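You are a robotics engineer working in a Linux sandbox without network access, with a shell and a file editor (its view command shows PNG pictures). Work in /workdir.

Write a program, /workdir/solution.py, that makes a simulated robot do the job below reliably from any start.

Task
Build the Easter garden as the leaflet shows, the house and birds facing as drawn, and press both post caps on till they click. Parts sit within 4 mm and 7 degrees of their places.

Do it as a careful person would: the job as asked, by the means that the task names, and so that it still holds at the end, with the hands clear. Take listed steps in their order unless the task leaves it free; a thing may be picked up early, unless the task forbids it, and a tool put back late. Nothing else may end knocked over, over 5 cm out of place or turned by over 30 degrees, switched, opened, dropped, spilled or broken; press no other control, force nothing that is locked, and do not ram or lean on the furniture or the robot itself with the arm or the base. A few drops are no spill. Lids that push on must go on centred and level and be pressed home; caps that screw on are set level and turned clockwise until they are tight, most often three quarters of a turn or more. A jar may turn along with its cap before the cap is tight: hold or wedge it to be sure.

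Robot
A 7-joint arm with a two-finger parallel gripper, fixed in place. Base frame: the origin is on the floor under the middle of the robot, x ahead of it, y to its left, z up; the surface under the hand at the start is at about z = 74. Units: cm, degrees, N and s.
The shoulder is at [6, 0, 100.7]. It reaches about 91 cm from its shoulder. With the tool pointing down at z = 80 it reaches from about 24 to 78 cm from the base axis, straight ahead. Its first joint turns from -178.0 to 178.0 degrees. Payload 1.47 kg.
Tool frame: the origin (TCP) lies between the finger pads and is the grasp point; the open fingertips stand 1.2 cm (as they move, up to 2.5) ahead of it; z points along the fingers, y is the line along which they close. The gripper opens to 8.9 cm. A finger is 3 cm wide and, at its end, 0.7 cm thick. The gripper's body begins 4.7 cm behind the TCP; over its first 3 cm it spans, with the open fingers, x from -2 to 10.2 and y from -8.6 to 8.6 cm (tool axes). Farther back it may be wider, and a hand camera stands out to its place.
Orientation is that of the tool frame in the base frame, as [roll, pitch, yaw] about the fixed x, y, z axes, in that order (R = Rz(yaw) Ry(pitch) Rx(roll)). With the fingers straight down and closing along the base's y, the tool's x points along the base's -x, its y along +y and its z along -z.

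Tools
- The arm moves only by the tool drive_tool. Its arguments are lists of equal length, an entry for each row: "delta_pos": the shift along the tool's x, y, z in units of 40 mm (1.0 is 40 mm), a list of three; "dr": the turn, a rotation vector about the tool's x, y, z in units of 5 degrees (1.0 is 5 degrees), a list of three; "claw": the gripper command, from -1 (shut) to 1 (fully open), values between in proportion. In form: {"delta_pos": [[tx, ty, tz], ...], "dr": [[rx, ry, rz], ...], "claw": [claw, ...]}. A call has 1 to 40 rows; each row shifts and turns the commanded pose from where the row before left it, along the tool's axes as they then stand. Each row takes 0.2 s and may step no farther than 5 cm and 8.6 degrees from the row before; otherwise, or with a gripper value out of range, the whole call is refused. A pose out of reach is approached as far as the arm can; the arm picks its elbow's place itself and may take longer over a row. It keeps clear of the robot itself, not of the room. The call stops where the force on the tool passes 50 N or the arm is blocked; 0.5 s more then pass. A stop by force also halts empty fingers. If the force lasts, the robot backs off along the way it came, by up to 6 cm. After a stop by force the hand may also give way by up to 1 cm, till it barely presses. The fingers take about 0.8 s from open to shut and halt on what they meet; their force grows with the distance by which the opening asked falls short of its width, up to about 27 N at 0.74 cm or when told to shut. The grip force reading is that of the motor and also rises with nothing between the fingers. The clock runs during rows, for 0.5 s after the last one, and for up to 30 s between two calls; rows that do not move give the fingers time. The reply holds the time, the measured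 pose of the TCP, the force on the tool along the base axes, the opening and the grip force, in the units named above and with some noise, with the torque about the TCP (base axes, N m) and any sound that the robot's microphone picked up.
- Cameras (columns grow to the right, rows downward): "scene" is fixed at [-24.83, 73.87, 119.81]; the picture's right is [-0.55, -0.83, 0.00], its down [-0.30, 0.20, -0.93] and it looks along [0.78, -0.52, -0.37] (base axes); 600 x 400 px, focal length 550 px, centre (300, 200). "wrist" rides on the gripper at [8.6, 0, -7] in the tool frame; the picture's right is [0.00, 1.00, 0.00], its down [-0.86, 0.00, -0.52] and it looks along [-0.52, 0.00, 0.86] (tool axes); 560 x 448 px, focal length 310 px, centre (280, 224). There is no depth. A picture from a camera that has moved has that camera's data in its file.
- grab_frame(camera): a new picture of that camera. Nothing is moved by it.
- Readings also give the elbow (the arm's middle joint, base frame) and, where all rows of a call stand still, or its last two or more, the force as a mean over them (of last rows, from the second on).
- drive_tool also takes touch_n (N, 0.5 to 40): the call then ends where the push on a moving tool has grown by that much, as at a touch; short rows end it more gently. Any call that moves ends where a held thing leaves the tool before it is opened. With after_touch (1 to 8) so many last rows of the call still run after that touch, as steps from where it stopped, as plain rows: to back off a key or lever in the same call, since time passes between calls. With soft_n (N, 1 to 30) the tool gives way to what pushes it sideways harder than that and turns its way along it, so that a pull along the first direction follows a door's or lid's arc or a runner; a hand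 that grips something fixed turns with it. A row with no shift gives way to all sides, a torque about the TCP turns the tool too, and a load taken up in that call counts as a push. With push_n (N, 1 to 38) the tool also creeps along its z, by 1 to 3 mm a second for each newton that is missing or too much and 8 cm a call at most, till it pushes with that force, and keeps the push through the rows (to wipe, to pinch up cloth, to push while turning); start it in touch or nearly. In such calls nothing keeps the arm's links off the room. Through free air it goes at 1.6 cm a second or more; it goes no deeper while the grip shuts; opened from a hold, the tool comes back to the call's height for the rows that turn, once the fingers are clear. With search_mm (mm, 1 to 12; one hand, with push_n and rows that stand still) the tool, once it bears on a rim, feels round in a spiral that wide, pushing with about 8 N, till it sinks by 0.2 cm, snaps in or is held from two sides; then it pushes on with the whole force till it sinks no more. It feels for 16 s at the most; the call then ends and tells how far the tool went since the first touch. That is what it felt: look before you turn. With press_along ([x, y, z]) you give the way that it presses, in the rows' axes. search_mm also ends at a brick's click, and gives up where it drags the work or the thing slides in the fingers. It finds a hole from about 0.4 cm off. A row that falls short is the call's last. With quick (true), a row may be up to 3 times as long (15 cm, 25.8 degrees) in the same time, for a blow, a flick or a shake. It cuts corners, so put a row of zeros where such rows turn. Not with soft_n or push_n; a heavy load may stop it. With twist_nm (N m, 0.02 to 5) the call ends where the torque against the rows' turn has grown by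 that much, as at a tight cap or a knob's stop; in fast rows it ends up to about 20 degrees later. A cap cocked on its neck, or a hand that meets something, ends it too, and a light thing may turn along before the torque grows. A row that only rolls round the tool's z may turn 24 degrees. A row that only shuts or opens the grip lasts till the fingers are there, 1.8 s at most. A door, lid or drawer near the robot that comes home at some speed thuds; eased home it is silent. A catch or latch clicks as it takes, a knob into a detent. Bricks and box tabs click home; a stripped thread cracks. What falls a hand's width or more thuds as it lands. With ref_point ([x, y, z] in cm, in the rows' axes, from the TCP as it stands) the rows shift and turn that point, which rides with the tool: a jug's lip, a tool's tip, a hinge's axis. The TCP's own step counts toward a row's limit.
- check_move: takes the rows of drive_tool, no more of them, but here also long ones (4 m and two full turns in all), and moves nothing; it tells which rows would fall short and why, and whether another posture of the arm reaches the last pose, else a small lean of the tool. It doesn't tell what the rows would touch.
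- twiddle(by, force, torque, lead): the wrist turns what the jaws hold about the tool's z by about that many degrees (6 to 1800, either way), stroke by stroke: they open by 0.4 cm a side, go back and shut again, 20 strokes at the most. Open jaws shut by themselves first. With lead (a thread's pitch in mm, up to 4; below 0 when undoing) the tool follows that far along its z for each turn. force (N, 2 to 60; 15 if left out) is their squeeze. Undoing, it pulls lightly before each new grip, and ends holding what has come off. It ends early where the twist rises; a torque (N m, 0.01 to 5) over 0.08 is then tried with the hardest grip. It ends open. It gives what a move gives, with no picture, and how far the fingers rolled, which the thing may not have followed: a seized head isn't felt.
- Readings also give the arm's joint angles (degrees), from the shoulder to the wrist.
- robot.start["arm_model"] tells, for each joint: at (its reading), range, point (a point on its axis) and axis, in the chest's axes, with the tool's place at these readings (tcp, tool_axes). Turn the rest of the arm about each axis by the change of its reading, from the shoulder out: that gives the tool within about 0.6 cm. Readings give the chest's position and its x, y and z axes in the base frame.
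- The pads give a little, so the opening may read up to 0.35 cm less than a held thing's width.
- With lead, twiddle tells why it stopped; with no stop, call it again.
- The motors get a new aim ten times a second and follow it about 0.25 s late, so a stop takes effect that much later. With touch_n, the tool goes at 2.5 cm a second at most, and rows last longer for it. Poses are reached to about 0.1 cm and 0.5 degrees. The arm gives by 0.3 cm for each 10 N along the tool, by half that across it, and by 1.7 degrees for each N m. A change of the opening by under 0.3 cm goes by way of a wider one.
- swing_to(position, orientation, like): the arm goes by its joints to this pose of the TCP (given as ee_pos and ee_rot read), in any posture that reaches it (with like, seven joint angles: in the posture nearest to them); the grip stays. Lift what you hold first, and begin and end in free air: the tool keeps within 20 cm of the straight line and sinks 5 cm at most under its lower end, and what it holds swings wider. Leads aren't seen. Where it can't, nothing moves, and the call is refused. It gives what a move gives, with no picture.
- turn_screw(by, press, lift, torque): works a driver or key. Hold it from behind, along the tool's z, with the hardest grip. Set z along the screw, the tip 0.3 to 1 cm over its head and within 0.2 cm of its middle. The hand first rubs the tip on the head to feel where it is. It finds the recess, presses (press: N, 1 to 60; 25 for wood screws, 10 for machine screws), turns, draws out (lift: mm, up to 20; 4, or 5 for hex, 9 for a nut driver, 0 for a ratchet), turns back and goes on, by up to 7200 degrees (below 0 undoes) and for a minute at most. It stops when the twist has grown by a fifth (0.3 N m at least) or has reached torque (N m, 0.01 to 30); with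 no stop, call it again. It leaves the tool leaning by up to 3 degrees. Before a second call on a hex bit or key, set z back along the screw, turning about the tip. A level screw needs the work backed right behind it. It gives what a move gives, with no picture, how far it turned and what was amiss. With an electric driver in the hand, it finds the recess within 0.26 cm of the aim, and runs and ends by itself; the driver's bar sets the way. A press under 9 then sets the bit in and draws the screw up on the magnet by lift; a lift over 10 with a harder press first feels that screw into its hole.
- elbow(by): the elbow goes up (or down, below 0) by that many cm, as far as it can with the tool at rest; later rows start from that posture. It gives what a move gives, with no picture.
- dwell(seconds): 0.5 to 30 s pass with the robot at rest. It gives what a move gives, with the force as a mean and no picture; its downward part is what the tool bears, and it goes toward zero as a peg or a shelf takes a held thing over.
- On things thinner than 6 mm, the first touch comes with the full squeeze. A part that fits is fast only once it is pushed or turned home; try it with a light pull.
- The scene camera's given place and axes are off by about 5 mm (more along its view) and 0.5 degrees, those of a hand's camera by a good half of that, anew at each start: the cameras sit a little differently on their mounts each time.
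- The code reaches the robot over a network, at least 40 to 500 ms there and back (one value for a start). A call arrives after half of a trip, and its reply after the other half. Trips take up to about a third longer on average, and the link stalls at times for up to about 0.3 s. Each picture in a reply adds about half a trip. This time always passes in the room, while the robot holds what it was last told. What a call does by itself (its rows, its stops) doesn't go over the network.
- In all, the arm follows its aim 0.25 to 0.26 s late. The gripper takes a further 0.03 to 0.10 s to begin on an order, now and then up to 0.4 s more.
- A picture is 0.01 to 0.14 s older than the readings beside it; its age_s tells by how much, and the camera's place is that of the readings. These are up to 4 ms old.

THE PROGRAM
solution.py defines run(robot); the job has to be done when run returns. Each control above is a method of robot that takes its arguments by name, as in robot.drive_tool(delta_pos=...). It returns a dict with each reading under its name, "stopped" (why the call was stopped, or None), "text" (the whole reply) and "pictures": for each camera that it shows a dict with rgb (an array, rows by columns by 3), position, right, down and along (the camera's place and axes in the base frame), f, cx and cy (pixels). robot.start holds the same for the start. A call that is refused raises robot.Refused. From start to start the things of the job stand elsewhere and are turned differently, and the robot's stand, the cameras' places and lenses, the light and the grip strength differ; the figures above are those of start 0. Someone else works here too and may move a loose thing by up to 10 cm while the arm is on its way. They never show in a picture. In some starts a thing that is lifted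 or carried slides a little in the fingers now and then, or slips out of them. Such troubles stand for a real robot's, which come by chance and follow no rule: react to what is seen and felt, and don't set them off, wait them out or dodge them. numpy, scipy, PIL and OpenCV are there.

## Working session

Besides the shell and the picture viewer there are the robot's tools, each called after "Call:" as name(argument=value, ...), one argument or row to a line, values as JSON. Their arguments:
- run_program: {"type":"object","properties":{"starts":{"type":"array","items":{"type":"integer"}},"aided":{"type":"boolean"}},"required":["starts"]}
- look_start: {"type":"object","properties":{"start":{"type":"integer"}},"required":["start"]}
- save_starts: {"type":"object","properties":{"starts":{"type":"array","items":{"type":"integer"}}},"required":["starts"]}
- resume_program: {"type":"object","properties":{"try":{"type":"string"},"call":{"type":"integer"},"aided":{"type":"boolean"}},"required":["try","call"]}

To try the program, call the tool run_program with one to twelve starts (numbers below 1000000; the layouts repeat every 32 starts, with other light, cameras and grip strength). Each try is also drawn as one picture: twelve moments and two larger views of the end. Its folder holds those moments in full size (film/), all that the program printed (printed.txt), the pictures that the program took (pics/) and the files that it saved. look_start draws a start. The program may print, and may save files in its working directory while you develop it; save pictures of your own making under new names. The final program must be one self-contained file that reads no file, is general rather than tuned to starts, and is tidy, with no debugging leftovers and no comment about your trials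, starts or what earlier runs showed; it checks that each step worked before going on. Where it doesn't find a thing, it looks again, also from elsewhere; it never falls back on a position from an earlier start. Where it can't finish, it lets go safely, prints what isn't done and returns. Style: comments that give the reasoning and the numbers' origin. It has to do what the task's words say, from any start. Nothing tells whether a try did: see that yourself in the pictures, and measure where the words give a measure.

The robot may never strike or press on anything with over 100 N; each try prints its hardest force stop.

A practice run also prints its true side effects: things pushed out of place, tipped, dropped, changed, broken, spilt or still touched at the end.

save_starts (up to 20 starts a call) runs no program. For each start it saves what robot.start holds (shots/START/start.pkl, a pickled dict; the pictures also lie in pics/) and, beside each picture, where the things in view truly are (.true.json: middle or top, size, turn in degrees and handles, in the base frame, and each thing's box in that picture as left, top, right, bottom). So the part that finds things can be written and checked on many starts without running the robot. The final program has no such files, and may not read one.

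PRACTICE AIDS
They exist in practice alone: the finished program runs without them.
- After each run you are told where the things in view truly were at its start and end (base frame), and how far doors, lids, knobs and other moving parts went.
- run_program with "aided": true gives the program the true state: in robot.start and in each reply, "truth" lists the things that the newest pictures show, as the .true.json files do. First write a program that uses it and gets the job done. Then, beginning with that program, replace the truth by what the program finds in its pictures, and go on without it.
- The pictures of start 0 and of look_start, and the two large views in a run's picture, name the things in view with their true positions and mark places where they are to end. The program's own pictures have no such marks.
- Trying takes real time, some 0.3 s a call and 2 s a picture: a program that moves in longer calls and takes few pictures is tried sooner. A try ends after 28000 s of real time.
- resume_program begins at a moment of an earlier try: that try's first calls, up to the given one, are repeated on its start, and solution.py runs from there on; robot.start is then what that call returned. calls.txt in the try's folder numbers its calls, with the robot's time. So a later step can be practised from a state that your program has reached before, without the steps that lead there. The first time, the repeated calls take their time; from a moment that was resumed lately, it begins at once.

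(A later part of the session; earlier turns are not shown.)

Call:
run_program(
  starts=[3,5,13,14],
)

```text
start 3: the program ran to its end; ended at 1583 s after 827 calls; force stops 0; side effects: none; picture: runs/020_start3/film.png
truly, at the start (base frame, cm): fence picket middle [57.0, 23.5, 78.6], turned -90.0 degrees; fence picket middle [57.0, 18.5, 78.6], turned -90.0 degrees; fence picket middle [57.0, 13.5, 78.6], turned -90.0 degrees; fence picket middle [50.0, 23.5, 78.6], turned -90.0 degrees; fence picket middle [50.0, 18.5, 78.6], turned -90.0 degrees; fence picket middle [50.0, 13.5, 78.6], turned -90.0 degrees; fence post middle [42.5, 21.0, 78.0], turned -90.0 degrees; fence post middle [42.5, 14.5, 78.0], turned -90.0 degrees; fence rail middle [36.0, -7.0, 75.8], turned -90.0 degrees; hen house middle [50.4, -54.4, 77.4], turned -138.0 degrees; hen house roof middle [37.0, -37.9, 76.0], turned 90.0 degrees; wooden tulip middle [28.8, -40.1, 75.1], turned 124.0 degrees; wooden tulip middle [34.1, -44.7, 75.0], turned -6.0 degrees; wooden tulip middle [32.3, -16.6, 75.3], turned 11.0 degrees; wooden hen middle [46.9, -27.7, 75.9], turned 131.0 degrees; peg chick middle [61.9, -39.8, 77.3], turned 142.0 degrees
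truly, at the end (base frame, cm): fence picket middle [56.6, -15.6, 79.3], turned 90.0 degrees; fence picket middle [56.6, -12.2, 79.3], turned 90.0 degrees; fence picket middle [56.6, -8.8, 79.3], turned 90.0 degrees; fence picket middle [56.6, -5.4, 79.3], turned 90.0 degrees; fence picket middle [56.6, -2.0, 79.3], turned 90.0 degrees; fence picket middle [56.6, 1.5, 79.3], turned -90.0 degrees; fence post middle [56.6, 5.0, 78.7], turned 0.0 degrees; fence rail middle [56.6, -7.1, 80.6], turned -90.0 degrees; hen house middle [51.2, 2.2, 78.9], turned -90.0 degrees; hen house roof middle [51.2, 2.2, 82.6], turned -90.0 degrees; wooden tulip middle [52.2, -11.9, 79.0], turned 166.0 degrees; wooden tulip middle [52.3, -15.1, 79.0], turned 142.0 degrees; wooden tulip middle [52.2, -18.5, 79.0], turned -173.0 degrees; wooden hen middle [51.2, -6.4, 78.6], turned -91.0 degrees; peg chick middle [46.0, -2.2, 78.2], turned -89.0 degrees; peg chick middle [46.2, -10.4, 78.2], turned -89.0 degrees
The hen: it isn't where it was.
The garden is built, and both caps have clicked.

start 5: the program ran to its end; ended at 1423 s after 787 calls; force stops 0; side effects: none; picture: runs/020_start5/film.png
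truly, at the start (base frame, cm): fence picket middle [57.0, 13.5, 78.6], turned -90.0 degrees; fence picket middle [57.0, 8.5, 78.6], turned -90.0 degrees; fence picket middle [57.0, 3.5, 78.6], turned -90.0 degrees; fence picket middle [50.0, 13.5, 78.6], turned -90.0 degrees; fence picket middle [50.0, 8.5, 78.6], turned -90.0 degrees; fence picket middle [50.0, 3.5, 78.6], turned -90.0 degrees; fence post middle [42.5, 11.0, 78.0], turned -90.0 degrees; fence post middle [42.5, 4.5, 78.0], turned -90.0 degrees; fence rail middle [36.0, -17.0, 75.8], turned -90.0 degrees; hen house middle [33.9, -48.7, 78.0], turned -157.0 degrees; hen house roof middle [30.0, -30.9, 76.0], turned -122.0 degrees; wooden tulip middle [63.0, -56.1, 74.7], turned 105.0 degrees; wooden tulip middle [43.7, -36.0, 75.3], turned -124.0 degrees; wooden tulip middle [44.9, -48.6, 75.3], turned 161.0 degrees; wooden hen middle [67.5, -42.4, 77.1], turned 116.0 degrees; peg chick middle [45.1, -62.8, 76.7], turned 56.0 degrees
truly, at the end (base frame, cm): fence picket middle [56.7, -25.5, 79.3], turned 90.0 degrees; fence picket middle [56.6, -22.1, 79.3], turned 90.0 degrees; fence picket middle [56.6, -18.7, 79.3], turned 90.0 degrees; fence picket middle [56.7, -15.3, 79.3], turned 90.0 degrees; fence picket middle [56.7, -11.9, 79.3], turned 90.0 degrees; fence picket middle [56.6, -8.5, 79.3], turned 90.0 degrees; fence post middle [56.7, -29.0, 78.7], turned -89.0 degrees; fence post middle [56.6, -5.0, 78.7], turned -90.0 degrees; fence rail middle [56.6, -17.0, 80.6], turned -90.0 degrees; hen house middle [51.2, -7.8, 78.9], turned -90.0 degrees; hen house roof middle [51.3, -7.8, 82.6], turned -90.0 degrees; wooden tulip middle [52.3, -21.8, 79.0], turned -168.0 degrees; wooden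 tulip middle [52.3, -25.1, 79.0], turned 152.0 degrees; wooden tulip middle [52.3, -28.4, 79.0], turned -157.0 degrees; wooden hen middle [51.2, -16.4, 78.6], turned -90.0 degrees; peg chick middle [46.0, -12.2, 78.2], turned -89.0 degrees
The garden is built, and both caps have clicked.

start 13: the program ran to its end; ended at 1857 s after 981 calls; force stops 1, the hardest at 50 N; side effects: none; picture: runs/020_start13/film.png
truly, at the start (base frame, cm): fence picket middle [34.3, 60.5, 78.6], turned -45.0 degrees; fence picket middle [37.8, 56.9, 78.6], turned -45.0 degrees; fence picket middle [41.4, 53.4, 78.6], turned -45.0 degrees; fence picket middle [29.3, 55.5, 78.6], turned -45.0 degrees; fence picket middle [32.9, 52.0, 78.6], turned -45.0 degrees; fence picket middle [36.4, 48.4, 78.6], turned -45.0 degrees; fence post middle [25.8, 48.4, 78.0], turned -45.0 degrees; fence post middle [30.4, 43.8, 78.0], turned -45.0 degrees; fence rail middle [41.0, 24.0, 75.8], turned -45.0 degrees; hen house middle [70.3, 9.4, 77.4], turned -77.0 degrees; hen house roof middle [50.0, 7.8, 76.0], turned 147.0 degrees; wooden tulip middle [64.5, 24.9, 75.3], turned 147.0 degrees; wooden tulip middle [69.9, 23.1, 75.9], turned -119.0 degrees; wooden hen middle [68.6, 1.9, 77.7], turned 90.0 degrees; peg chick middle [62.7, -2.0, 77.3], turned -95.0 degrees; peg chick middle [63.0, 16.4, 75.9], turned 151.0 degrees
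truly, at the end (base frame, cm): fence picket middle [61.5, 32.6, 79.3], turned 135.0 degrees; fence picket middle [59.1, 35.0, 79.3], turned -45.0 degrees; fence picket middle [56.7, 37.4, 79.3], turned 135.0 degrees; fence picket middle [54.3, 39.8, 79.3], turned 135.0 degrees; fence picket middle [51.9, 42.2, 79.3], turned 135.0 degrees; fence picket middle [49.5, 44.6, 79.3], turned -45.0 degrees; fence post middle [64.0, 30.1, 78.7], turned -45.0 degrees; fence post middle [47.0, 47.1, 78.7], turned -45.0 degrees; fence rail middle [55.5, 38.7, 80.6], turned -45.0 degrees; hen house middle [45.2, 41.2, 78.9], turned -45.0 degrees; hen house roof middle [45.3, 41.2, 82.6], turned -45.0 degrees; wooden tulip middle [55.8, 32.1, 79.0], turned -169.0 degrees; wooden tulip middle [58.2, 29.7, 79.0], turned 159.0 degrees; wooden tulip middle [60.5, 27.4, 79.0], turned -160.0 degrees; wooden hen middle [51.3, 35.2, 78.6], turned -45.0 degrees; peg chick middle [50.6, 28.8, 78.2], turned -46.0 degrees
The picket: the arm stopped: the held thing left the tool; the commanded pose is now the measured one.
While setting it down: it slipped out of the fingers.
The picket: the fingers didn't get it.
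The house: the arm stopped: the held thing left the tool; the commanded pose is now the measured one.
While setting it down: it slipped out of the fingers.
The red tulip: it slipped out of the fingers.
The red tulip: the fingers didn't get it.
The red tulip: the fingers didn't get it.
The egg: no way there.
The garden is built, and both caps have clicked.

start 14: the program ran to its end; ended at 1280 s after 724 calls; force stops 0; side effects: none; picture: runs/020_start14/film.png
truly, at the start (base frame, cm): fence picket middle [52.0, 23.5, 78.6], turned -90.0 degrees; fence picket middle [52.0, 18.5, 78.6], turned -90.0 degrees; fence picket middle [52.0, 13.5, 78.6], turned -90.0 degrees; fence picket middle [45.0, 23.5, 78.6], turned -90.0 degrees; fence picket middle [45.0, 18.5, 78.6], turned -90.0 degrees; fence picket middle [45.0, 13.5, 78.6], turned -90.0 degrees; fence post middle [37.5, 21.0, 78.0], turned -90.0 degrees; fence post middle [37.5, 14.5, 78.0], turned -90.0 degrees; fence rail middle [31.0, -7.0, 75.8], turned -90.0 degrees; hen house middle [42.6, -28.9, 77.6], turned -90.0 degrees; hen house roof middle [28.7, -24.7, 76.0], turned -7.0 degrees; wooden tulip middle [49.6, -39.7, 75.3], turned 42.0 degrees; wooden tulip middle [23.7, -37.8, 75.0], turned -150.0 degrees; wooden tulip middle [29.3, -45.8, 75.1], turned -119.0 degrees; wooden hen middle [63.3, -38.6, 77.1], turned -52.0 degrees; peg chick middle [22.1, -8.8, 76.7], turned 103.0 degrees
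truly, at the end (base frame, cm): fence picket middle [51.6, -15.5, 79.3], turned 90.0 degrees; fence picket middle [51.6, -12.1, 79.3], turned 90.0 degrees; fence picket middle [51.6, -8.7, 79.3], turned 90.0 degrees; fence picket middle [51.6, -5.3, 79.3], turned 90.0 degrees; fence picket middle [51.6, -1.9, 79.3], turned 90.0 degrees; fence picket middle [51.6, 1.5, 79.3], turned -90.0 degrees; fence post middle [51.7, -19.0, 78.7], turned -90.0 degrees; fence post middle [51.7, 5.0, 78.7], turned -90.0 degrees; fence rail middle [51.7, -7.0, 80.6], turned -90.0 degrees; hen house middle [46.2, 2.2, 78.9], turned -90.0 degrees; hen house roof middle [46.3, 2.3, 82.6], turned 90.0 degrees; wooden tulip middle [47.3, -11.8, 79.0], turned 146.0 degrees; wooden tulip middle [47.2, -15.1, 79.0], turned 157.0 degrees; wooden tulip middle [47.3, -18.4, 79.0], turned 156.0 degrees; wooden hen middle [46.2, -6.4, 78.6], turned -90.0 degrees; peg chick middle [41.3, -10.4, 78.2], turned -91.0 degrees
The garden is built, and both caps have clicked.
```

```bash
cd /workdir; python3 -W ignore dev/sumlog.py 20s13 | cut -c1-300; python3 -W ignore dev/sumlog.py 20s3 20s5 20s14 | grep -vE "^[0-9]+/[0-9]+s [0-9]+ [a-z ]+#0 \[plate c[0-9.]+ w[0-9.]+ l[0-9/]+\]r*\.{1,4}$" | cut -c1-250
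```

```text
## 20s13

23/81s 0 post#0 [plate c0.0 w1.60 l0/0] R(-0.15,0.02,0.45;-0,s0) replan nowr. hs:True^.^.^r. hs:Falser..
77/187s 1 post#0 [plate c0.0 w1.60 l0/0]rr.
101/225s 2 picket#0 [plate c0.0 w0.50 l0/0]rr.
125/266s 3 picket#0 [plate c0.0 w0.50 l0/0]rr.
148/302s 4 picket#0 [plate c0.0 w0.50 l0/0]rr...
178/352s 5 picket#0 [plate c0.0 w0.50 l0/0]rr.
201/387s 6 picket#0 [plate c0.0 w0.50 l0/0] <209:left the tool> recover holding
209/399s 6 picket#1 search picket [none] [R mat c5.2 w1.80 l8/8] <236:passed> !!pick the fingers didn't get it
239/436s 6 picket#2 [R mat c3.0 w1.80 l19/19]
266/492s 6 picket#3 [plate c19.9 w1.80 l40/50] ref refrr.
301/565s 7 picket#0 [plate c0.0 w0.50 l0/0]rr..
325/611s 8 rail#0 [plate c1.1 w1.70 l0/0]rr.
347/656s 9 cap#0 [plate c1.4 w2.02 l0/0]rr.
376/708s 10 cap#0 [plate c1.2 w2.02 l0/0]rr.
405/755s 11 house#0 [mat c6.9 w4.80 l12/2]r
434/813s 11 house#1 [plate c2.8 w4.80 l60/30] <454:left the tool> recover holding
454/834s 11 house#2 search house [plate c2.7 w4.80 l60/30]rr.
504/896s 12 roof#0 [plate c0.3 w4.80 l0/0]rr.
531/940s 13 red tulip#0 [R mat c6.5 w7.31 l10/10] <547:left the tool> !!pick it slipped out of the fingers
547/1016s 13 red tulip#1 search red tulip [none] [R mat c5.4 w2.28 l9/9] !!pick the fingers didn't get it
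571/1063s 13 red tulip#2 [none] [R mat c6.1 w2.22 l35/35] !!pick the fingers didn't get it
588/1104s 13 red tulip#3 [R mat c4.5 w7.33 l4/4]
618/1221s 13 red tulip#4 [plate c4.4 w2.15 l40/43]rr.
647/1298s 14 pink tulip#0 [mat c16.5 w2.15 l0/15]r
676/1387s 14 pink tulip#1 [plate c4.1 w2.15 l50/33]rr.
705/1441s 15 purple tulip#0 [plate c4.2 w2.15 l40/43]rr.
735/1497s 16 hen#0 [plate c0.4 w2.60 l0/0]rr.
777/1565s 17 chick#0 [none] [mat c20.2 w2.90 l20/32]r
803/1625s 17 chick#1 [holders c14.7 w2.90 l60/36] refrr.
835/1694s 17 chick#2 [plate c1.9 w2.90 l20/20] R(-0.06,0.00,0.26;-1,s1)r..
873/1761s 18 chick#0 [plate c1.8 w2.90 l20/20]rr.
910/1827s 19 egg#0 [plate c2.4 w2.60 l30/30] ref ref ref recover holding R(0.01,-0.01,0.06;0,s-6)
942/1871s 19 egg#1 [plate c1.5 w2.60 l20/20]rr. inspect all
end 1952s
## 20s3

50/124s 1 post#0 [plate c0.0 w1.60 l0/0]rr.^
76/160s 2 picket#0 [plate c0.0 w0.50 l0/0]rr........
219/394s 7 picket#0 [plate c0.0 w0.50 l0/0]rr. hs:True^
303/539s 10 cap#0 [mat c24.4 w2.02 l20/16] R(-0.72,-0.32,1.73;-46,s-1) replan nowr
331/628s 10 cap#1 [plate c3.4 w2.02 l50/7]rr.
362/678s 11 house#0 [plate c0.0 w4.80 l0/0]rr.^..
409/747s 12 roof#0 [none] [R mat c0.0 w4.80 l0/0]
430/783s 12 roof#1 [plate c0.3 w4.80 l0/0]rr.
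547/994s 16 hen#0 [none] [R mat c0.5 w4.67 l16/16]
570/1048s 16 hen#1 [none] [R mat c18.9 w6.05 l28/62]
595/1116s 16 hen#2 [plate c9.3 w4.88 l60/30] !!last_look it isn't where it was
607/1154s 16 hen#3 [holders c13.4 w4.88 l20/70] R(-0.10,0.29,0.11;0,s-0) replan nowr.
643/1266s 16 hen#4 [plate c0.3 w2.60 l0/0]rr.^.^
769/1560s 19 egg#0 [plate c1.5 w2.60 l20/20] R(-0.13,0.04,0.12;-1,s4)r.^..^.^.^ inspect all
end 1712s
## 20s5

56/135s 1 post#0 [plate c0.0 w1.60 l0/0]r R(0.12,0.00,-0.13;-1,s-0).
80/166s 2 picket#0 [plate c0.0 w0.50 l0/0]rr.....
163/321s 5 picket#0 [plate c0.0 w0.50 l0/0]rr...^..
277/506s 9 cap#0 [mat c19.1 w2.02 l10/37]r
302/585s 9 cap#1 [mat c13.7 w2.02 l0/8] R(-0.33,0.01,0.32;-6,s0) replan now
328/673s 9 cap#2 [plate c8.1 w2.02 l60/26]rr..
391/833s 11 house#0 [plate c0.0 w4.80 l0/0]rr.^..^
467/961s 13 red tulip#0 [none] [R mat c1.2 w2.73 l26/26]
490/1002s 13 red tulip#1 [plate c4.8 w2.15 l50/32]rr.
522/1067s 14 pink tulip#0 [plate c5.1 w2.15 l50/33] refrr.
629/1361s 17 chick#0 [plate c5.6 w2.90 l10/10]rr......
714/1546s 19 egg#0 [mat c11.5 w2.60 l0/8] R(-0.23,-0.06,0.15;-1,s-7)
737/1629s 19 egg#1 [plate c6.5 w2.60 l60/26] ref R(-0.16,0.03,0.11;0,s4)r..^ inspect all
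end 1736s
## 20s14

24/75s 0 post#0 [plate c0.0 w1.60 l0/0]rr.^
99/189s 3 picket#0 [plate c0.0 w0.50 l0/0]rr....^
308/528s 11 house#0 [plate c0.8 w4.80 l40/16]rr.^
349/589s 12 roof#0 [plate c0.3 w4.80 l0/0] R(-0.11,0.05,-0.14;0,s-0)r.
376/637s 13 red tulip#0 [R mat c0.9 w2.73 l3/3]
398/727s 13 red tulip#1 [plate c4.2 w2.15 l50/32]rr.
427/766s 14 pink tulip#0 [R mat c0.1 w2.49 l5/5]
450/836s 14 pink tulip#1 [plate c4.5 w2.15 l50/33]rr.
479/874s 15 purple tulip#0 [plate c4.3 w2.15 l40/37] R(-0.02,0.21,-0.04;0,s0)r.
549/966s 17 chick#0 [R mat c0.2 w2.10 l5/5]
570/1021s 17 chick#1 [holders c27.2 w2.90 l60/42] R(-0.14,-0.01,-0.06;1,s-4)r... hs:True^
609/1148s 17 chick#2 [plate c1.8 w2.90 l20/20] R(-0.05,0.02,0.36;1,s7) replan nowr..
642/1231s 18 chick#0 [plate c5.3 w2.90 l20/21] R(-0.08,0.05,-0.08;-2,s6)r.
678/1327s 19 egg#0 [plate c1.6 w2.60 l20/20] R(-0.08,0.07,-0.01;-0,s-6) R(-0.00,-0.02,-0.01;-0,s5). inspect all
end 1437s
```

View /workdir/runs/020_start13/film.png

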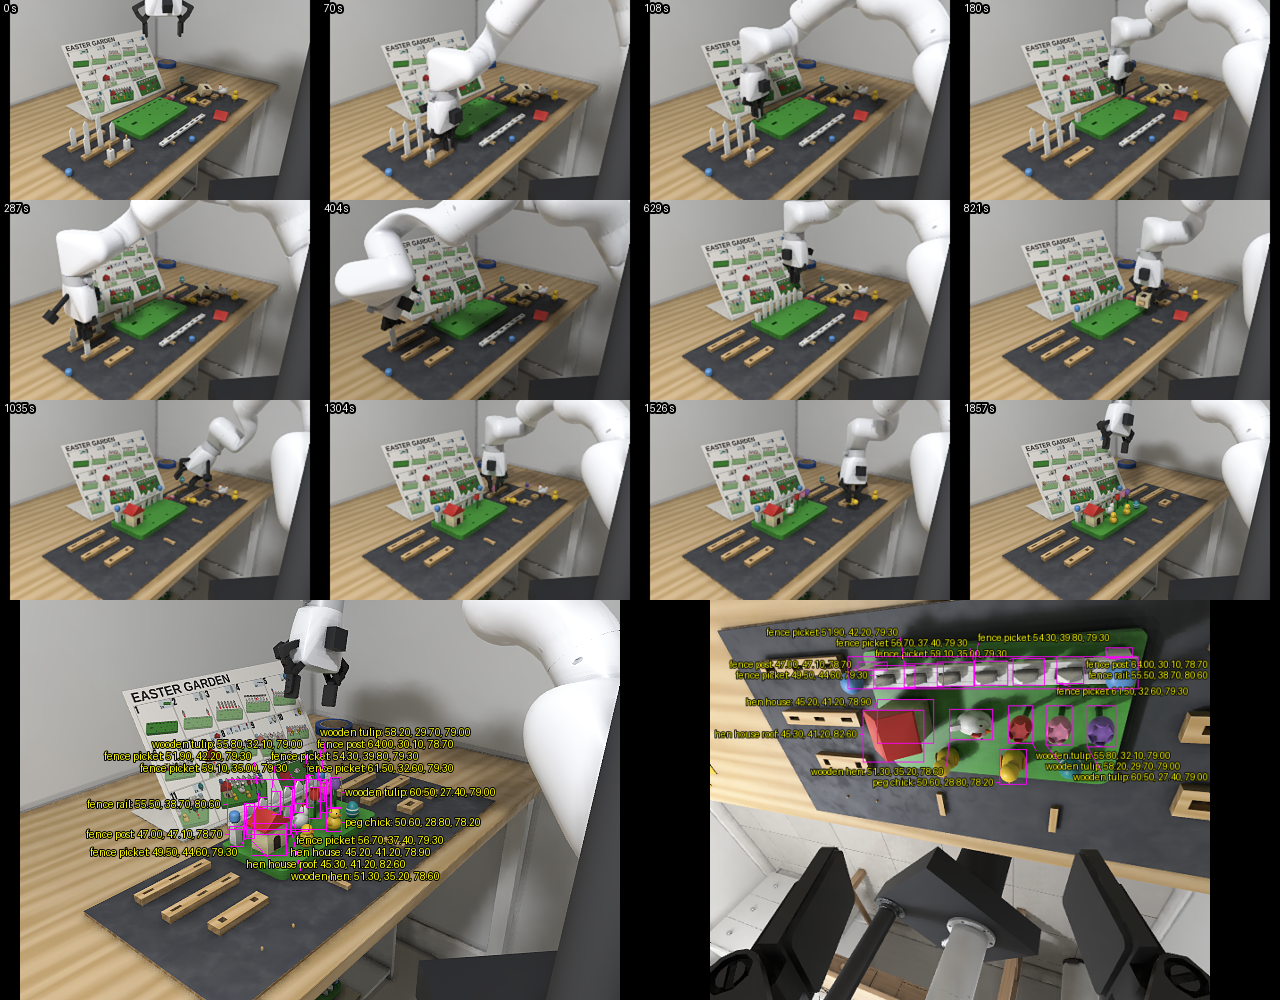

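```bash
cd /workdir; ls; ls src dev; wc -l src/*.py; ls runs | tail -20
```

```text
__pycache__
dev
pics
runs
shots
solution.py
src
start0
v
dev:
base0.py
build.sh
cal0.py
cfg.py
ed.py
exp1.py
exp2.py
fing.py
hooks.py
lib.py
mc.py
mk.sh
mock.py
mont.py
old
pecks.py
runmock.sh
sf1.py
sf2.py
sf3.py
shapefit.py
sumlog.py
t1.py
t10.py
t11.py
t12.py
t13.py
t14.py
t15.py
t16.py
t17.py
t18.py
t19.py
t2.py
t20.py
t21.py
t22.py
t23.py
t24.py
t25.py
t26.py
t27.py
t28.py
t29.py
t3.py
t30.py
t31.py
t32.py
t33.py
t34.py
t35.py
t36.py
t4.py
t40.py
t41.py
t42.py
t43.py
t44.py
t45.py
t46.py
t47.py
t48.py
t49.py
t5.py
t50.py
t51.py
t52.py
t53.py
t54.py
t55.py
t56.py
t57.py
t6.py
t7.py
t8.py
t9.py
t_ins1.py
t_motion.py
t_survey.py
x_base.py
x_drop.py

src:
a_geom.py
b_kit.py
c_kin.py
d_vision.py
e_find.py
e_world.py
f_arm.py
g_plan.py
h_scout.py
i_fit.py
j_job.py
   152 src/a_geom.py
   184 src/b_kit.py
    72 src/c_kin.py
   176 src/d_vision.py
   366 src/e_find.py
   111 src/e_world.py
    69 src/f_arm.py
   322 src/g_plan.py
   215 src/h_scout.py
   256 src/i_fit.py
   305 src/j_job.py
  2228 total
013_start6
013_start7
013_start8
013_start9
014_start10
014_start2
015_start4
015_start7
016_start4
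016_start7
017_start6
017_start9
018_start0
018_start4
019_start1
019_start2
020_start13
020_start14
020_start3
020_start5
```

```bash
cd /workdir; python3 -W ignore dev/sumlog.py 20s13 | cut -c1-260 | head -120
```

```text
## 20s13

23/81s 0 post#0 [plate c0.0 w1.60 l0/0] R(-0.15,0.02,0.45;-0,s0) replan nowr. hs:True^.^.^r. hs:Falser..
77/187s 1 post#0 [plate c0.0 w1.60 l0/0]rr.
101/225s 2 picket#0 [plate c0.0 w0.50 l0/0]rr.
125/266s 3 picket#0 [plate c0.0 w0.50 l0/0]rr.
148/302s 4 picket#0 [plate c0.0 w0.50 l0/0]rr...
178/352s 5 picket#0 [plate c0.0 w0.50 l0/0]rr.
201/387s 6 picket#0 [plate c0.0 w0.50 l0/0] <209:left the tool> recover holding
209/399s 6 picket#1 search picket [none] [R mat c5.2 w1.80 l8/8] <236:passed> !!pick the fingers didn't get it
239/436s 6 picket#2 [R mat c3.0 w1.80 l19/19]
266/492s 6 picket#3 [plate c19.9 w1.80 l40/50] ref refrr.
301/565s 7 picket#0 [plate c0.0 w0.50 l0/0]rr..
325/611s 8 rail#0 [plate c1.1 w1.70 l0/0]rr.
347/656s 9 cap#0 [plate c1.4 w2.02 l0/0]rr.
376/708s 10 cap#0 [plate c1.2 w2.02 l0/0]rr.
405/755s 11 house#0 [mat c6.9 w4.80 l12/2]r
434/813s 11 house#1 [plate c2.8 w4.80 l60/30] <454:left the tool> recover holding
454/834s 11 house#2 search house [plate c2.7 w4.80 l60/30]rr.
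504/896s 12 roof#0 [plate c0.3 w4.80 l0/0]rr.
531/940s 13 red tulip#0 [R mat c6.5 w7.31 l10/10] <547:left the tool> !!pick it slipped out of the fingers
547/1016s 13 red tulip#1 search red tulip [none] [R mat c5.4 w2.28 l9/9] !!pick the fingers didn't get it
571/1063s 13 red tulip#2 [none] [R mat c6.1 w2.22 l35/35] !!pick the fingers didn't get it
588/1104s 13 red tulip#3 [R mat c4.5 w7.33 l4/4]
618/1221s 13 red tulip#4 [plate c4.4 w2.15 l40/43]rr.
647/1298s 14 pink tulip#0 [mat c16.5 w2.15 l0/15]r
676/1387s 14 pink tulip#1 [plate c4.1 w2.15 l50/33]rr.
705/1441s 15 purple tulip#0 [plate c4.2 w2.15 l40/43]rr.
735/1497s 16 hen#0 [plate c0.4 w2.60 l0/0]rr.
777/1565s 17 chick#0 [none] [mat c20.2 w2.90 l20/32]r
803/1625s 17 chick#1 [holders c14.7 w2.90 l60/36] refrr.
835/1694s 17 chick#2 [plate c1.9 w2.90 l20/20] R(-0.06,0.00,0.26;-1,s1)r..
873/1761s 18 chick#0 [plate c1.8 w2.90 l20/20]rr.
910/1827s 19 egg#0 [plate c2.4 w2.60 l30/30] ref ref ref recover holding R(0.01,-0.01,0.06;0,s-6)
942/1871s 19 egg#1 [plate c1.5 w2.60 l20/20]rr. inspect all
end 1952s
```

```bash
cd /workdir; cat src/f_arm.py src/i_fit.py
```

```text
# ---------------------------------------------------------------------------------------------
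# Moving the arm
# ---------------------------------------------------------------------------------------------

class Arm:
    """The robot's controls in terms of poses. Rows add to the commanded pose, so that is kept as `aim`."""

    WIDEST = 8.88
    GIVE = np.array([0.015, 0.015, 0.03])  # cm per N across and along the tool

    def __init__(self, robot):
        self.robot, self.kinematics = robot, Kinematics(robot.start)
        self.clicks = 0  # heard so far
        self.read(robot.start)
        self.aim, self.asked_gap, self.mount = self.T, self.gap, np.eye(4)
        self.camera = inv(self.T) @ camera_pose(robot.start["pictures"]["wrist"])

    def read(self, reply):
        self.T = pose(reply["ee_pos"], Rotation.from_euler("xyz", reply["ee_rot"], degrees=True).as_matrix())
        self.q, self.force = np.array(reply["joint angles"], float), np.array(reply["force"], float)
        self.gap, self.stopped = reply["finger_gap"], reply["stopped"]
        self.clicks += bool(re.search("heard:.*(snap|click)", reply["text"]))

    def swing(self, T, q):
        self.read(self.robot.swing_to(position=T[:3, 3].tolist(), like=q.tolist(),
                                      orientation=Rotation.from_matrix(T[:3, :3]).as_euler("xyz", degrees=True).tolist()))
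        self.aim = self.T if self.stopped else T

    def drive(self, shifts, turns, **options):
        """Rows in cm and degrees."""
        claw = float(np.clip(2 * self.asked_gap / self.WIDEST - 1, -1, 1))
        self.read(self.robot.drive_tool(delta_pos=(np.array(shifts) / 4).tolist(), dr=(np.array(turns) / 5).tolist(),
                                        claw=[claw] * len(shifts), **options))
        if self.stopped:
            load = self.force @ self.T[:3, :3] * (np.linalg.norm(self.force) > 3)
            self.aim = self.T @ pose(-self.GIVE * load)

    def line(self, T, step=1.5, **options):
        """Goes straight to T in rows of `step` cm (0.2 s each)."""
        move = inv(self.aim) @ T
        twist = Rotation.from_matrix(move[:3, :3]).as_rotvec()
        rows = int(np.clip(np.ceil(max(np.linalg.norm(move[:3, 3]) / step, np.degrees(np.linalg.norm(twist)) / 4)), 1, 40))
        shifts = Rotation.from_rotvec(np.outer(np.arange(rows), -twist / rows)).apply(move[:3, 3] / rows)
        self.aim = T
        self.drive(shifts, [np.degrees(twist) / rows] * rows, **options)

    def rise(self, height, step=1.5, **options):
        self.line(shifted(self.aim, height * UP), step, **options)

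    def set_gap(self, gap):
        self.asked_gap = min(gap, self.WIDEST)
        self.line(self.aim)

    def look(self):
        """The arm never quite rests, so the tool's pose is taken anew from the picture's."""
        picture = self.robot.grab_frame(camera="wrist")["pictures"]["wrist"]
        self.T = camera_pose(picture) @ inv(self.camera)
        return View(picture, self.mount, self.T, self.gap)

    def looking(self, target, along, distance, top, lift=0.0):
        """The tool's pose for the camera to look at the target, the picture's top toward `top`.

        `lift` (degrees) puts the target above the picture's middle, away from the fingers.
        """
        right = unit(np.cross(along, top))
        axes = np.array([right, np.cross(along, right), along]).T @ turn(X_AXIS, -lift)
        return pose(target - distance * along, axes) @ inv(self.camera)


# ---------------------------------------------------------------------------------------------
# Picking up, setting in and pressing home
# ---------------------------------------------------------------------------------------------

# How far a held part's heading may be off, and how far off it still goes in (degrees). The rail's
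# ends and a peg's corners have 0.1 cm to spare; flat pads square the other parts well enough.
HEADING = {RAIL: (0.3, 0.5), HEN: (2, 5), CHICK: (3, 5), EGG: (3, 5)}


class Fitter(Scout):
    """Carries out single moves, checking each stage by touch and by eye."""

    LIGHT = 3.5  # N; enough for a hole's chamfer to lead the foot in, too little to tip the part in the fingers
    FIRM = 10.0  # N; once the hole holds the foot
    HOME = 0.2  # cm that a part may stand proud, half of what the task allows

    def pick(self, part, move, views):
        arm, relief = self.arm, self.world.relief()
        self.open_to(move.opening, relief)
        self.travel(approach_to(part.T @ move.tool), relief)
        self.last_look(part, views)
        tool = part.T @ move.tool
        arm.line(along_tool(tool, -3.0), step=1.0, touch_n=4)
        if not arm.stopped:
            arm.line(tool, step=0.5, touch_n=4)
        if np.linalg.norm(arm.T[:3, 3] - tool[:3, 3]) < 0.35:
            arm.set_gap(0)
            # The pads give by up to 0.35 cm; in a rough pinch the part may turn a narrower side to them.
            if (0.25 if move.rough else move.width - 0.45) < arm.gap < move.width + 0.25:
                # The fingers have centred the part; along the pads it is where they found it.
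                self.held = self.gripped = pose(apply(inv(arm.T), tool[:3, 3]) * [1, 0, 1]) @ inv(move.tool)
                self.part, self.lay, self.grip = part, part.T, arm.gap
                part.T, part.carrier, part.fetched = None, None, move.seat.carrier is self.world.mat
                arm.rise(1.5, step=0.4)
                return self.check_grip()
            arm.set_gap(max(move.opening, arm.gap + 0.5))
        part.carrier = None
        part.shunned.append(tool)
        self.withdraw()
        raise Setback("the fingers didn't get it")

    def last_look(self, part, views):
        """Someone may have moved the part while the arm was on its way."""
        world, model, view = self.world, part.model, self.arm.look()
        if part.carrier:
            self.track(part.carrier, [view])
        others = world.screens(part)
        guesses = [part.T]
        if part.carrier and model is not RAIL:  # the holders' wide holes let a part lean
            guesses += [part.T @ pose(R=turn(axis, a)) for axis in (X_AXIS, Y_AXIS) for a in (3, -3)]
        fits = [fit(model, T, [view], near(T, model.middle, (0.2, 0.2, 0.02), (1, 1, 3)), others=others) for T in guesses]
        T, support = max(fits, key=lambda f: f[1] + 0.1 * (f is fits[0]))
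        shift, turned = differ(model, T, part.T)
        if support < 0.5 or shift > (0.4 if part.carrier else 0.2) or turned > 8:
            part.carrier = None
            raise Setback("it isn't where it was")
        part.T = fit(model, part.T, views + [view], near(part.T, model.middle, 0.1, 1), (1.5,), others)[0] if views else T

    def check_grip(self):
        if self.arm.gap < 0.5 * self.grip:
            self.part.lost_at = np.r_[self.arm.T[:2, 3], self.world.kit[2, 3] + 1]
            self.part.fetched, self.part = False, None
            raise Setback("it slipped out of the fingers")

    def withdraw(self):
        self.arm.line(along_tool(self.arm.aim, -3.0), step=0.75)
        self.arm.rise(3)

    def regard(self, carrier, felt=False):
        """One picture tells how the part sits in the fingers, and where the carrier below it is."""
        self.check_grip()
        view = self.arm.look()
        self.held = in_fingers(self.part.model, self.held, self.gripped, view, self.world.screens(), felt, self.rng)
        return carrier is self.world.mat or self.track(carrier, [view])

    def place(self, move):
        """Takes the held part to one of the move's seats and lets go of it there. Gives that seat."""
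        arm, world = self.arm, self.world
        if move.rough:  # how it hangs isn't known, so it gets 2 cm more room and is set down by touch alone
            relief = world.relief()
            self.travel(shifted(raised(relief, move.seat.T @ move.tool, self.load()), 2 * UP), relief, 2)
            self.set_down(move.seat)
            self.let_go(move.opening, move.seat.carrier)
            return move.seat
        for _ in range(4):
            relief = world.relief()
            self.travel(raised(relief, move.seat.T @ inv(self.held), self.load()), relief)
            if not self.regard(move.seat.carrier):
                if move.seat.carrier is not world.plate:
                    raise Setback("the holder doesn't show")
                self.refind_plate()
                continue
            if np.abs(apply(move.tool @ self.held, self.part.model.corners) - self.part.model.corners).max() > 0.3:
                move = self.replan(move, relief)
            above = raised(relief, move.seat.T @ inv(self.held), self.load())
            if turn_size(above[:3, :3], arm.aim[:3, :3]) < 25 and np.linalg.norm(above[:2, 3] - arm.aim[:2, 3]) < 4:
                arm.line(above)
                if (self.insert if move.seat.depth else self.set_down)(move.seat):
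                    self.let_go(move.opening, move.seat.carrier)
                    return move.seat
        raise Setback("it doesn't come to rest over its place")

    def replan(self, move, relief):
        """With the part as it really sits in the fingers, another of the seats may suit the hand better."""
        now = (self.arm.T @ self.held)[:3, :3]
        nearby = [Seat(s.carrier, s.on_carrier, s.depth, s.cost + turn_size(s.T[:3, :3], now) / 30) for s in move.seats]
        move = plan_move(Grasps([inv(self.held)], [move.width], [move.opening], [0.0]), None, nearby, relief, self.router)
        if move is None:
            raise Setback("it sits too badly in the fingers")
        return move

    def over(self, seat, height, off=(0, 0, 0)):
        """The tool's pose with the part so high over its seat, and off by (x, y, degrees) in the seat's frame."""
        return shifted(seat.T @ pose((*off[:2], 0), turn(UP, off[2])) @ inv(self.held), height * UP)

    def proud(self, seat):
        return (self.arm.T @ self.held)[2, 3] - seat.T[2, 3]

    def set_down(self, seat):
        self.arm.line(self.over(seat, 0.7), step=0.5, touch_n=4)
        if not self.arm.stopped:
            self.arm.line(self.over(seat, -0.8), step=0.1, touch_n=2)
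        self.check_grip()
        return True

    def insert(self, seat):
        """From straight above, gets the part into its seat, with a new look and a wider search each time round.

        Gives False if the part has turned so far in the fingers that the hand's room must be checked anew.
        """
        arm = self.arm
        for breadth in (1, 1.5, 2.5):
            arm.line(self.over(seat, seat.depth + 1.2), step=0.5, touch_n=4)  # so high, foot and hole show apart
            if arm.stopped:
                arm.rise(1.0)
            self.regard(seat.carrier, felt=breadth > 1)
            if turn_size(self.over(seat, 0)[:3, :3], arm.aim[:3, :3]) > 12:
                return False
            if self.feel_in(seat, breadth):
                return True
        arm.rise(1.5)
        raise Setback("it didn't go in")

    def feel_in(self, seat, breadth):
        """Dabs the foot at the hole, each time where the misses so far leave the best odds. Tells whether it went in.

        A hole takes the foot only from 0.1 cm off, and the joints' friction lets the arm stray by
        as much. Sliding the foot over the rim instead would tip the part or drag the loose plate.
        """
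        arm, rng, model = self.arm, self.rng, self.part.model
        doubt, slack = HEADING.get(model, (0, 360))
        sight = unit(seat.T[:3, 3] - apply(self.over(seat, 0), CAMERA_PLACE))
        guesses = breadth * rng.standard_t(3, (3000, 3)) * (0.06, 0.06, doubt)
        guesses[:, :2] += breadth * 0.07 * rng.standard_t(3, (3000, 1)) * (sight @ seat.T[:3, :2])  # one picture tells depth badly
        guesses[0], odds = 0, np.ones(len(guesses))

        def takes(feet, window, degrees=slack):
            return np.exp(-0.5 * (((feet[:, None] - guesses) / (window, window, degrees)) ** 2).sum(-1))

        chances, rim, jams = takes(guesses[:400], 0.08), seat.depth - 0.06, 0
        for _ in range(8):
            arm.line(self.over(seat, seat.depth + 0.3, guesses[(chances @ odds).argmax()]), step=0.3, touch_n=self.LIGHT)
            height = self.sink(seat, self.LIGHT)
            if height < self.HOME + 0.1:
                return True
            if model is not RAIL and abs(height - seat.depth) > 0.22 and (height > seat.depth or not self.held_sideways()):
                self.held = inv(arm.T) @ shifted(arm.T @ self.held, (seat.depth - height) * UP)  # on the rim, so it has slid
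                return False
            rim = max(rim, height)
            caught = height < rim - 0.06  # on the hole's chamfer, where a harder push centres it and turns it true
            if caught and self.sink(seat, 2 * self.LIGHT) < min(seat.depth - 0.5, 0.7):
                return True
            foot = inv(seat.T) @ arm.T @ self.held
            foot = np.r_[foot[:2, 3], np.degrees(np.arctan2(foot[1, 0], foot[0, 0]))][None]
            odds *= (1 - 0.85 * takes(foot, 0.06)[0]) * (0.2 + takes(foot, 0.1, 360)[0] if caught else 1 - 0.5 * takes(foot, 0.1, 360)[0])
            if self.proud(seat) < seat.depth - 0.15:
                arm.rise(seat.depth + 0.2 - self.proud(seat), step=0.4)
                jams += 1
            if jams == 3:  # it must be askew in the fingers
                break
        return False

    def sink(self, seat, force):
        """Lowers the part as long as it gains ground. Gives how proud it then stands.

        The arm stops 0.25 s late and takes 30 N a cm, so at 0.2 cm a second it overshoots by 1.5 N.
        A touch also takes the strain out of the arm, so that the next push starts better centred.
        """
        arm, before = self.arm, min(seat.depth, self.proud(seat))
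        arm.rise(before - 0.6 - self.proud(seat), step=0.04, touch_n=force)
        while self.HOME < self.proud(seat) < before - 0.03:
            before = self.proud(seat)
            if arm.stopped and before > 0.6:
                arm.rise(-0.5, step=0.04, touch_n=force)
            else:
                arm.rise(-before - 0.5, step=0.1, touch_n=self.FIRM if before < 0.6 else force)
        self.check_grip()
        return self.proud(seat)

    def held_sideways(self):
        """Whether a hole holds the foot: along the fingers' closing line the part can't give way in them."""
        arm, start = self.arm, self.arm.aim
        arm.line(start @ pose((0, 0.35, 0)), step=0.04, touch_n=2.5)
        held = bool(arm.stopped)
        arm.line(start)
        return held

    def let_go(self, opening, carrier):
        arm, part = self.arm, self.part
        arm.line(arm.T)  # takes the load off, so that nothing springs when the fingers open
        part.T, part.carrier = arm.T @ self.held, None if carrier is self.world.mat else carrier
        self.part = None
        arm.set_gap(opening)
        self.withdraw()

    def standing(self, part, seat, views):
        """How high the views show the part over its seat; None if it doesn't stand there."""
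        model, others = part.model, self.world.screens(part)
        self.track(seat.carrier, views)
        guesses = [shifted(seat.T, height * UP) for height in np.arange(0, seat.depth, 0.45)]
        fits = [fit(model, T, views, near(T, (0, 0, 0), (0.04, 0.04, 0.2), 2), others=others) for T in guesses]
        T, support = max(fits, key=lambda f: f[1] - 0.1 * abs(f[0][2, 3] - seat.T[2, 3]))
        height = T[2, 3] - seat.T[2, 3]
        shift, turned = differ(model, T, shifted(seat.T, height * UP))
        if support < 0.55 or shift > 0.3 or turned > 5.5:
            return None
        part.T = T
        return height

    def faces_right(self, part, seat):
        """A peg fits its hole in several ways; of these the seat's must suit a close look best."""
        views = self.views_of(apply(seat.T, part.model.corners), (20, 25), 3, 45, [part])
        evidences, others = [Evidence(view, self.world, [part]) for view in views], self.world.screens(part)
        best = max((Sighting(part.model, seat.T @ pose(R=turn(UP, a)), evidences, others) for a in (0, 90, 180, 270)), key=lambda s: s.merit)
        return turn_size(best.T[:3, :3], seat.T[:3, :3]) < 45

    def press(self, part, force):
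        """Presses on the top of a part with the shut fingers."""
        arm, relief = self.arm, self.world.relief()
        points = apply(part.T, part.model.points)
        top = points[points[:, 2] > points[:, 2].max() - 0.1]
        top = np.r_[top[:, :2].mean(0), top[:, 2].max()]
        down = [self.world.plate.T[:3, :3] @ turn(UP, a) @ turn(X_AXIS, 180) for a in range(0, 360, 15)]
        tools = np.array([pose(top + (fingertip(0) + 0.3) * UP, R) for R in down])
        q, good = self.router.postures(relief, tools)
        free = room(relief, tools, 0.0)
        cost = np.where(good & (free >= 0), cramp(free) + strain_of(q) + np.abs(q - arm.q).max(1) / 180, np.inf)
        if not np.isfinite(cost.min()):
            raise Setback("there is no room to press it")
        tool = tools[cost.argmin()]
        self.open_to(0.0, relief)
        self.travel(tool, relief)
        arm.rise(-1.5 - force * Arm.GIVE[2], step=0.15, touch_n=force)
        arm.line(shifted(tool, 5 * UP))
```

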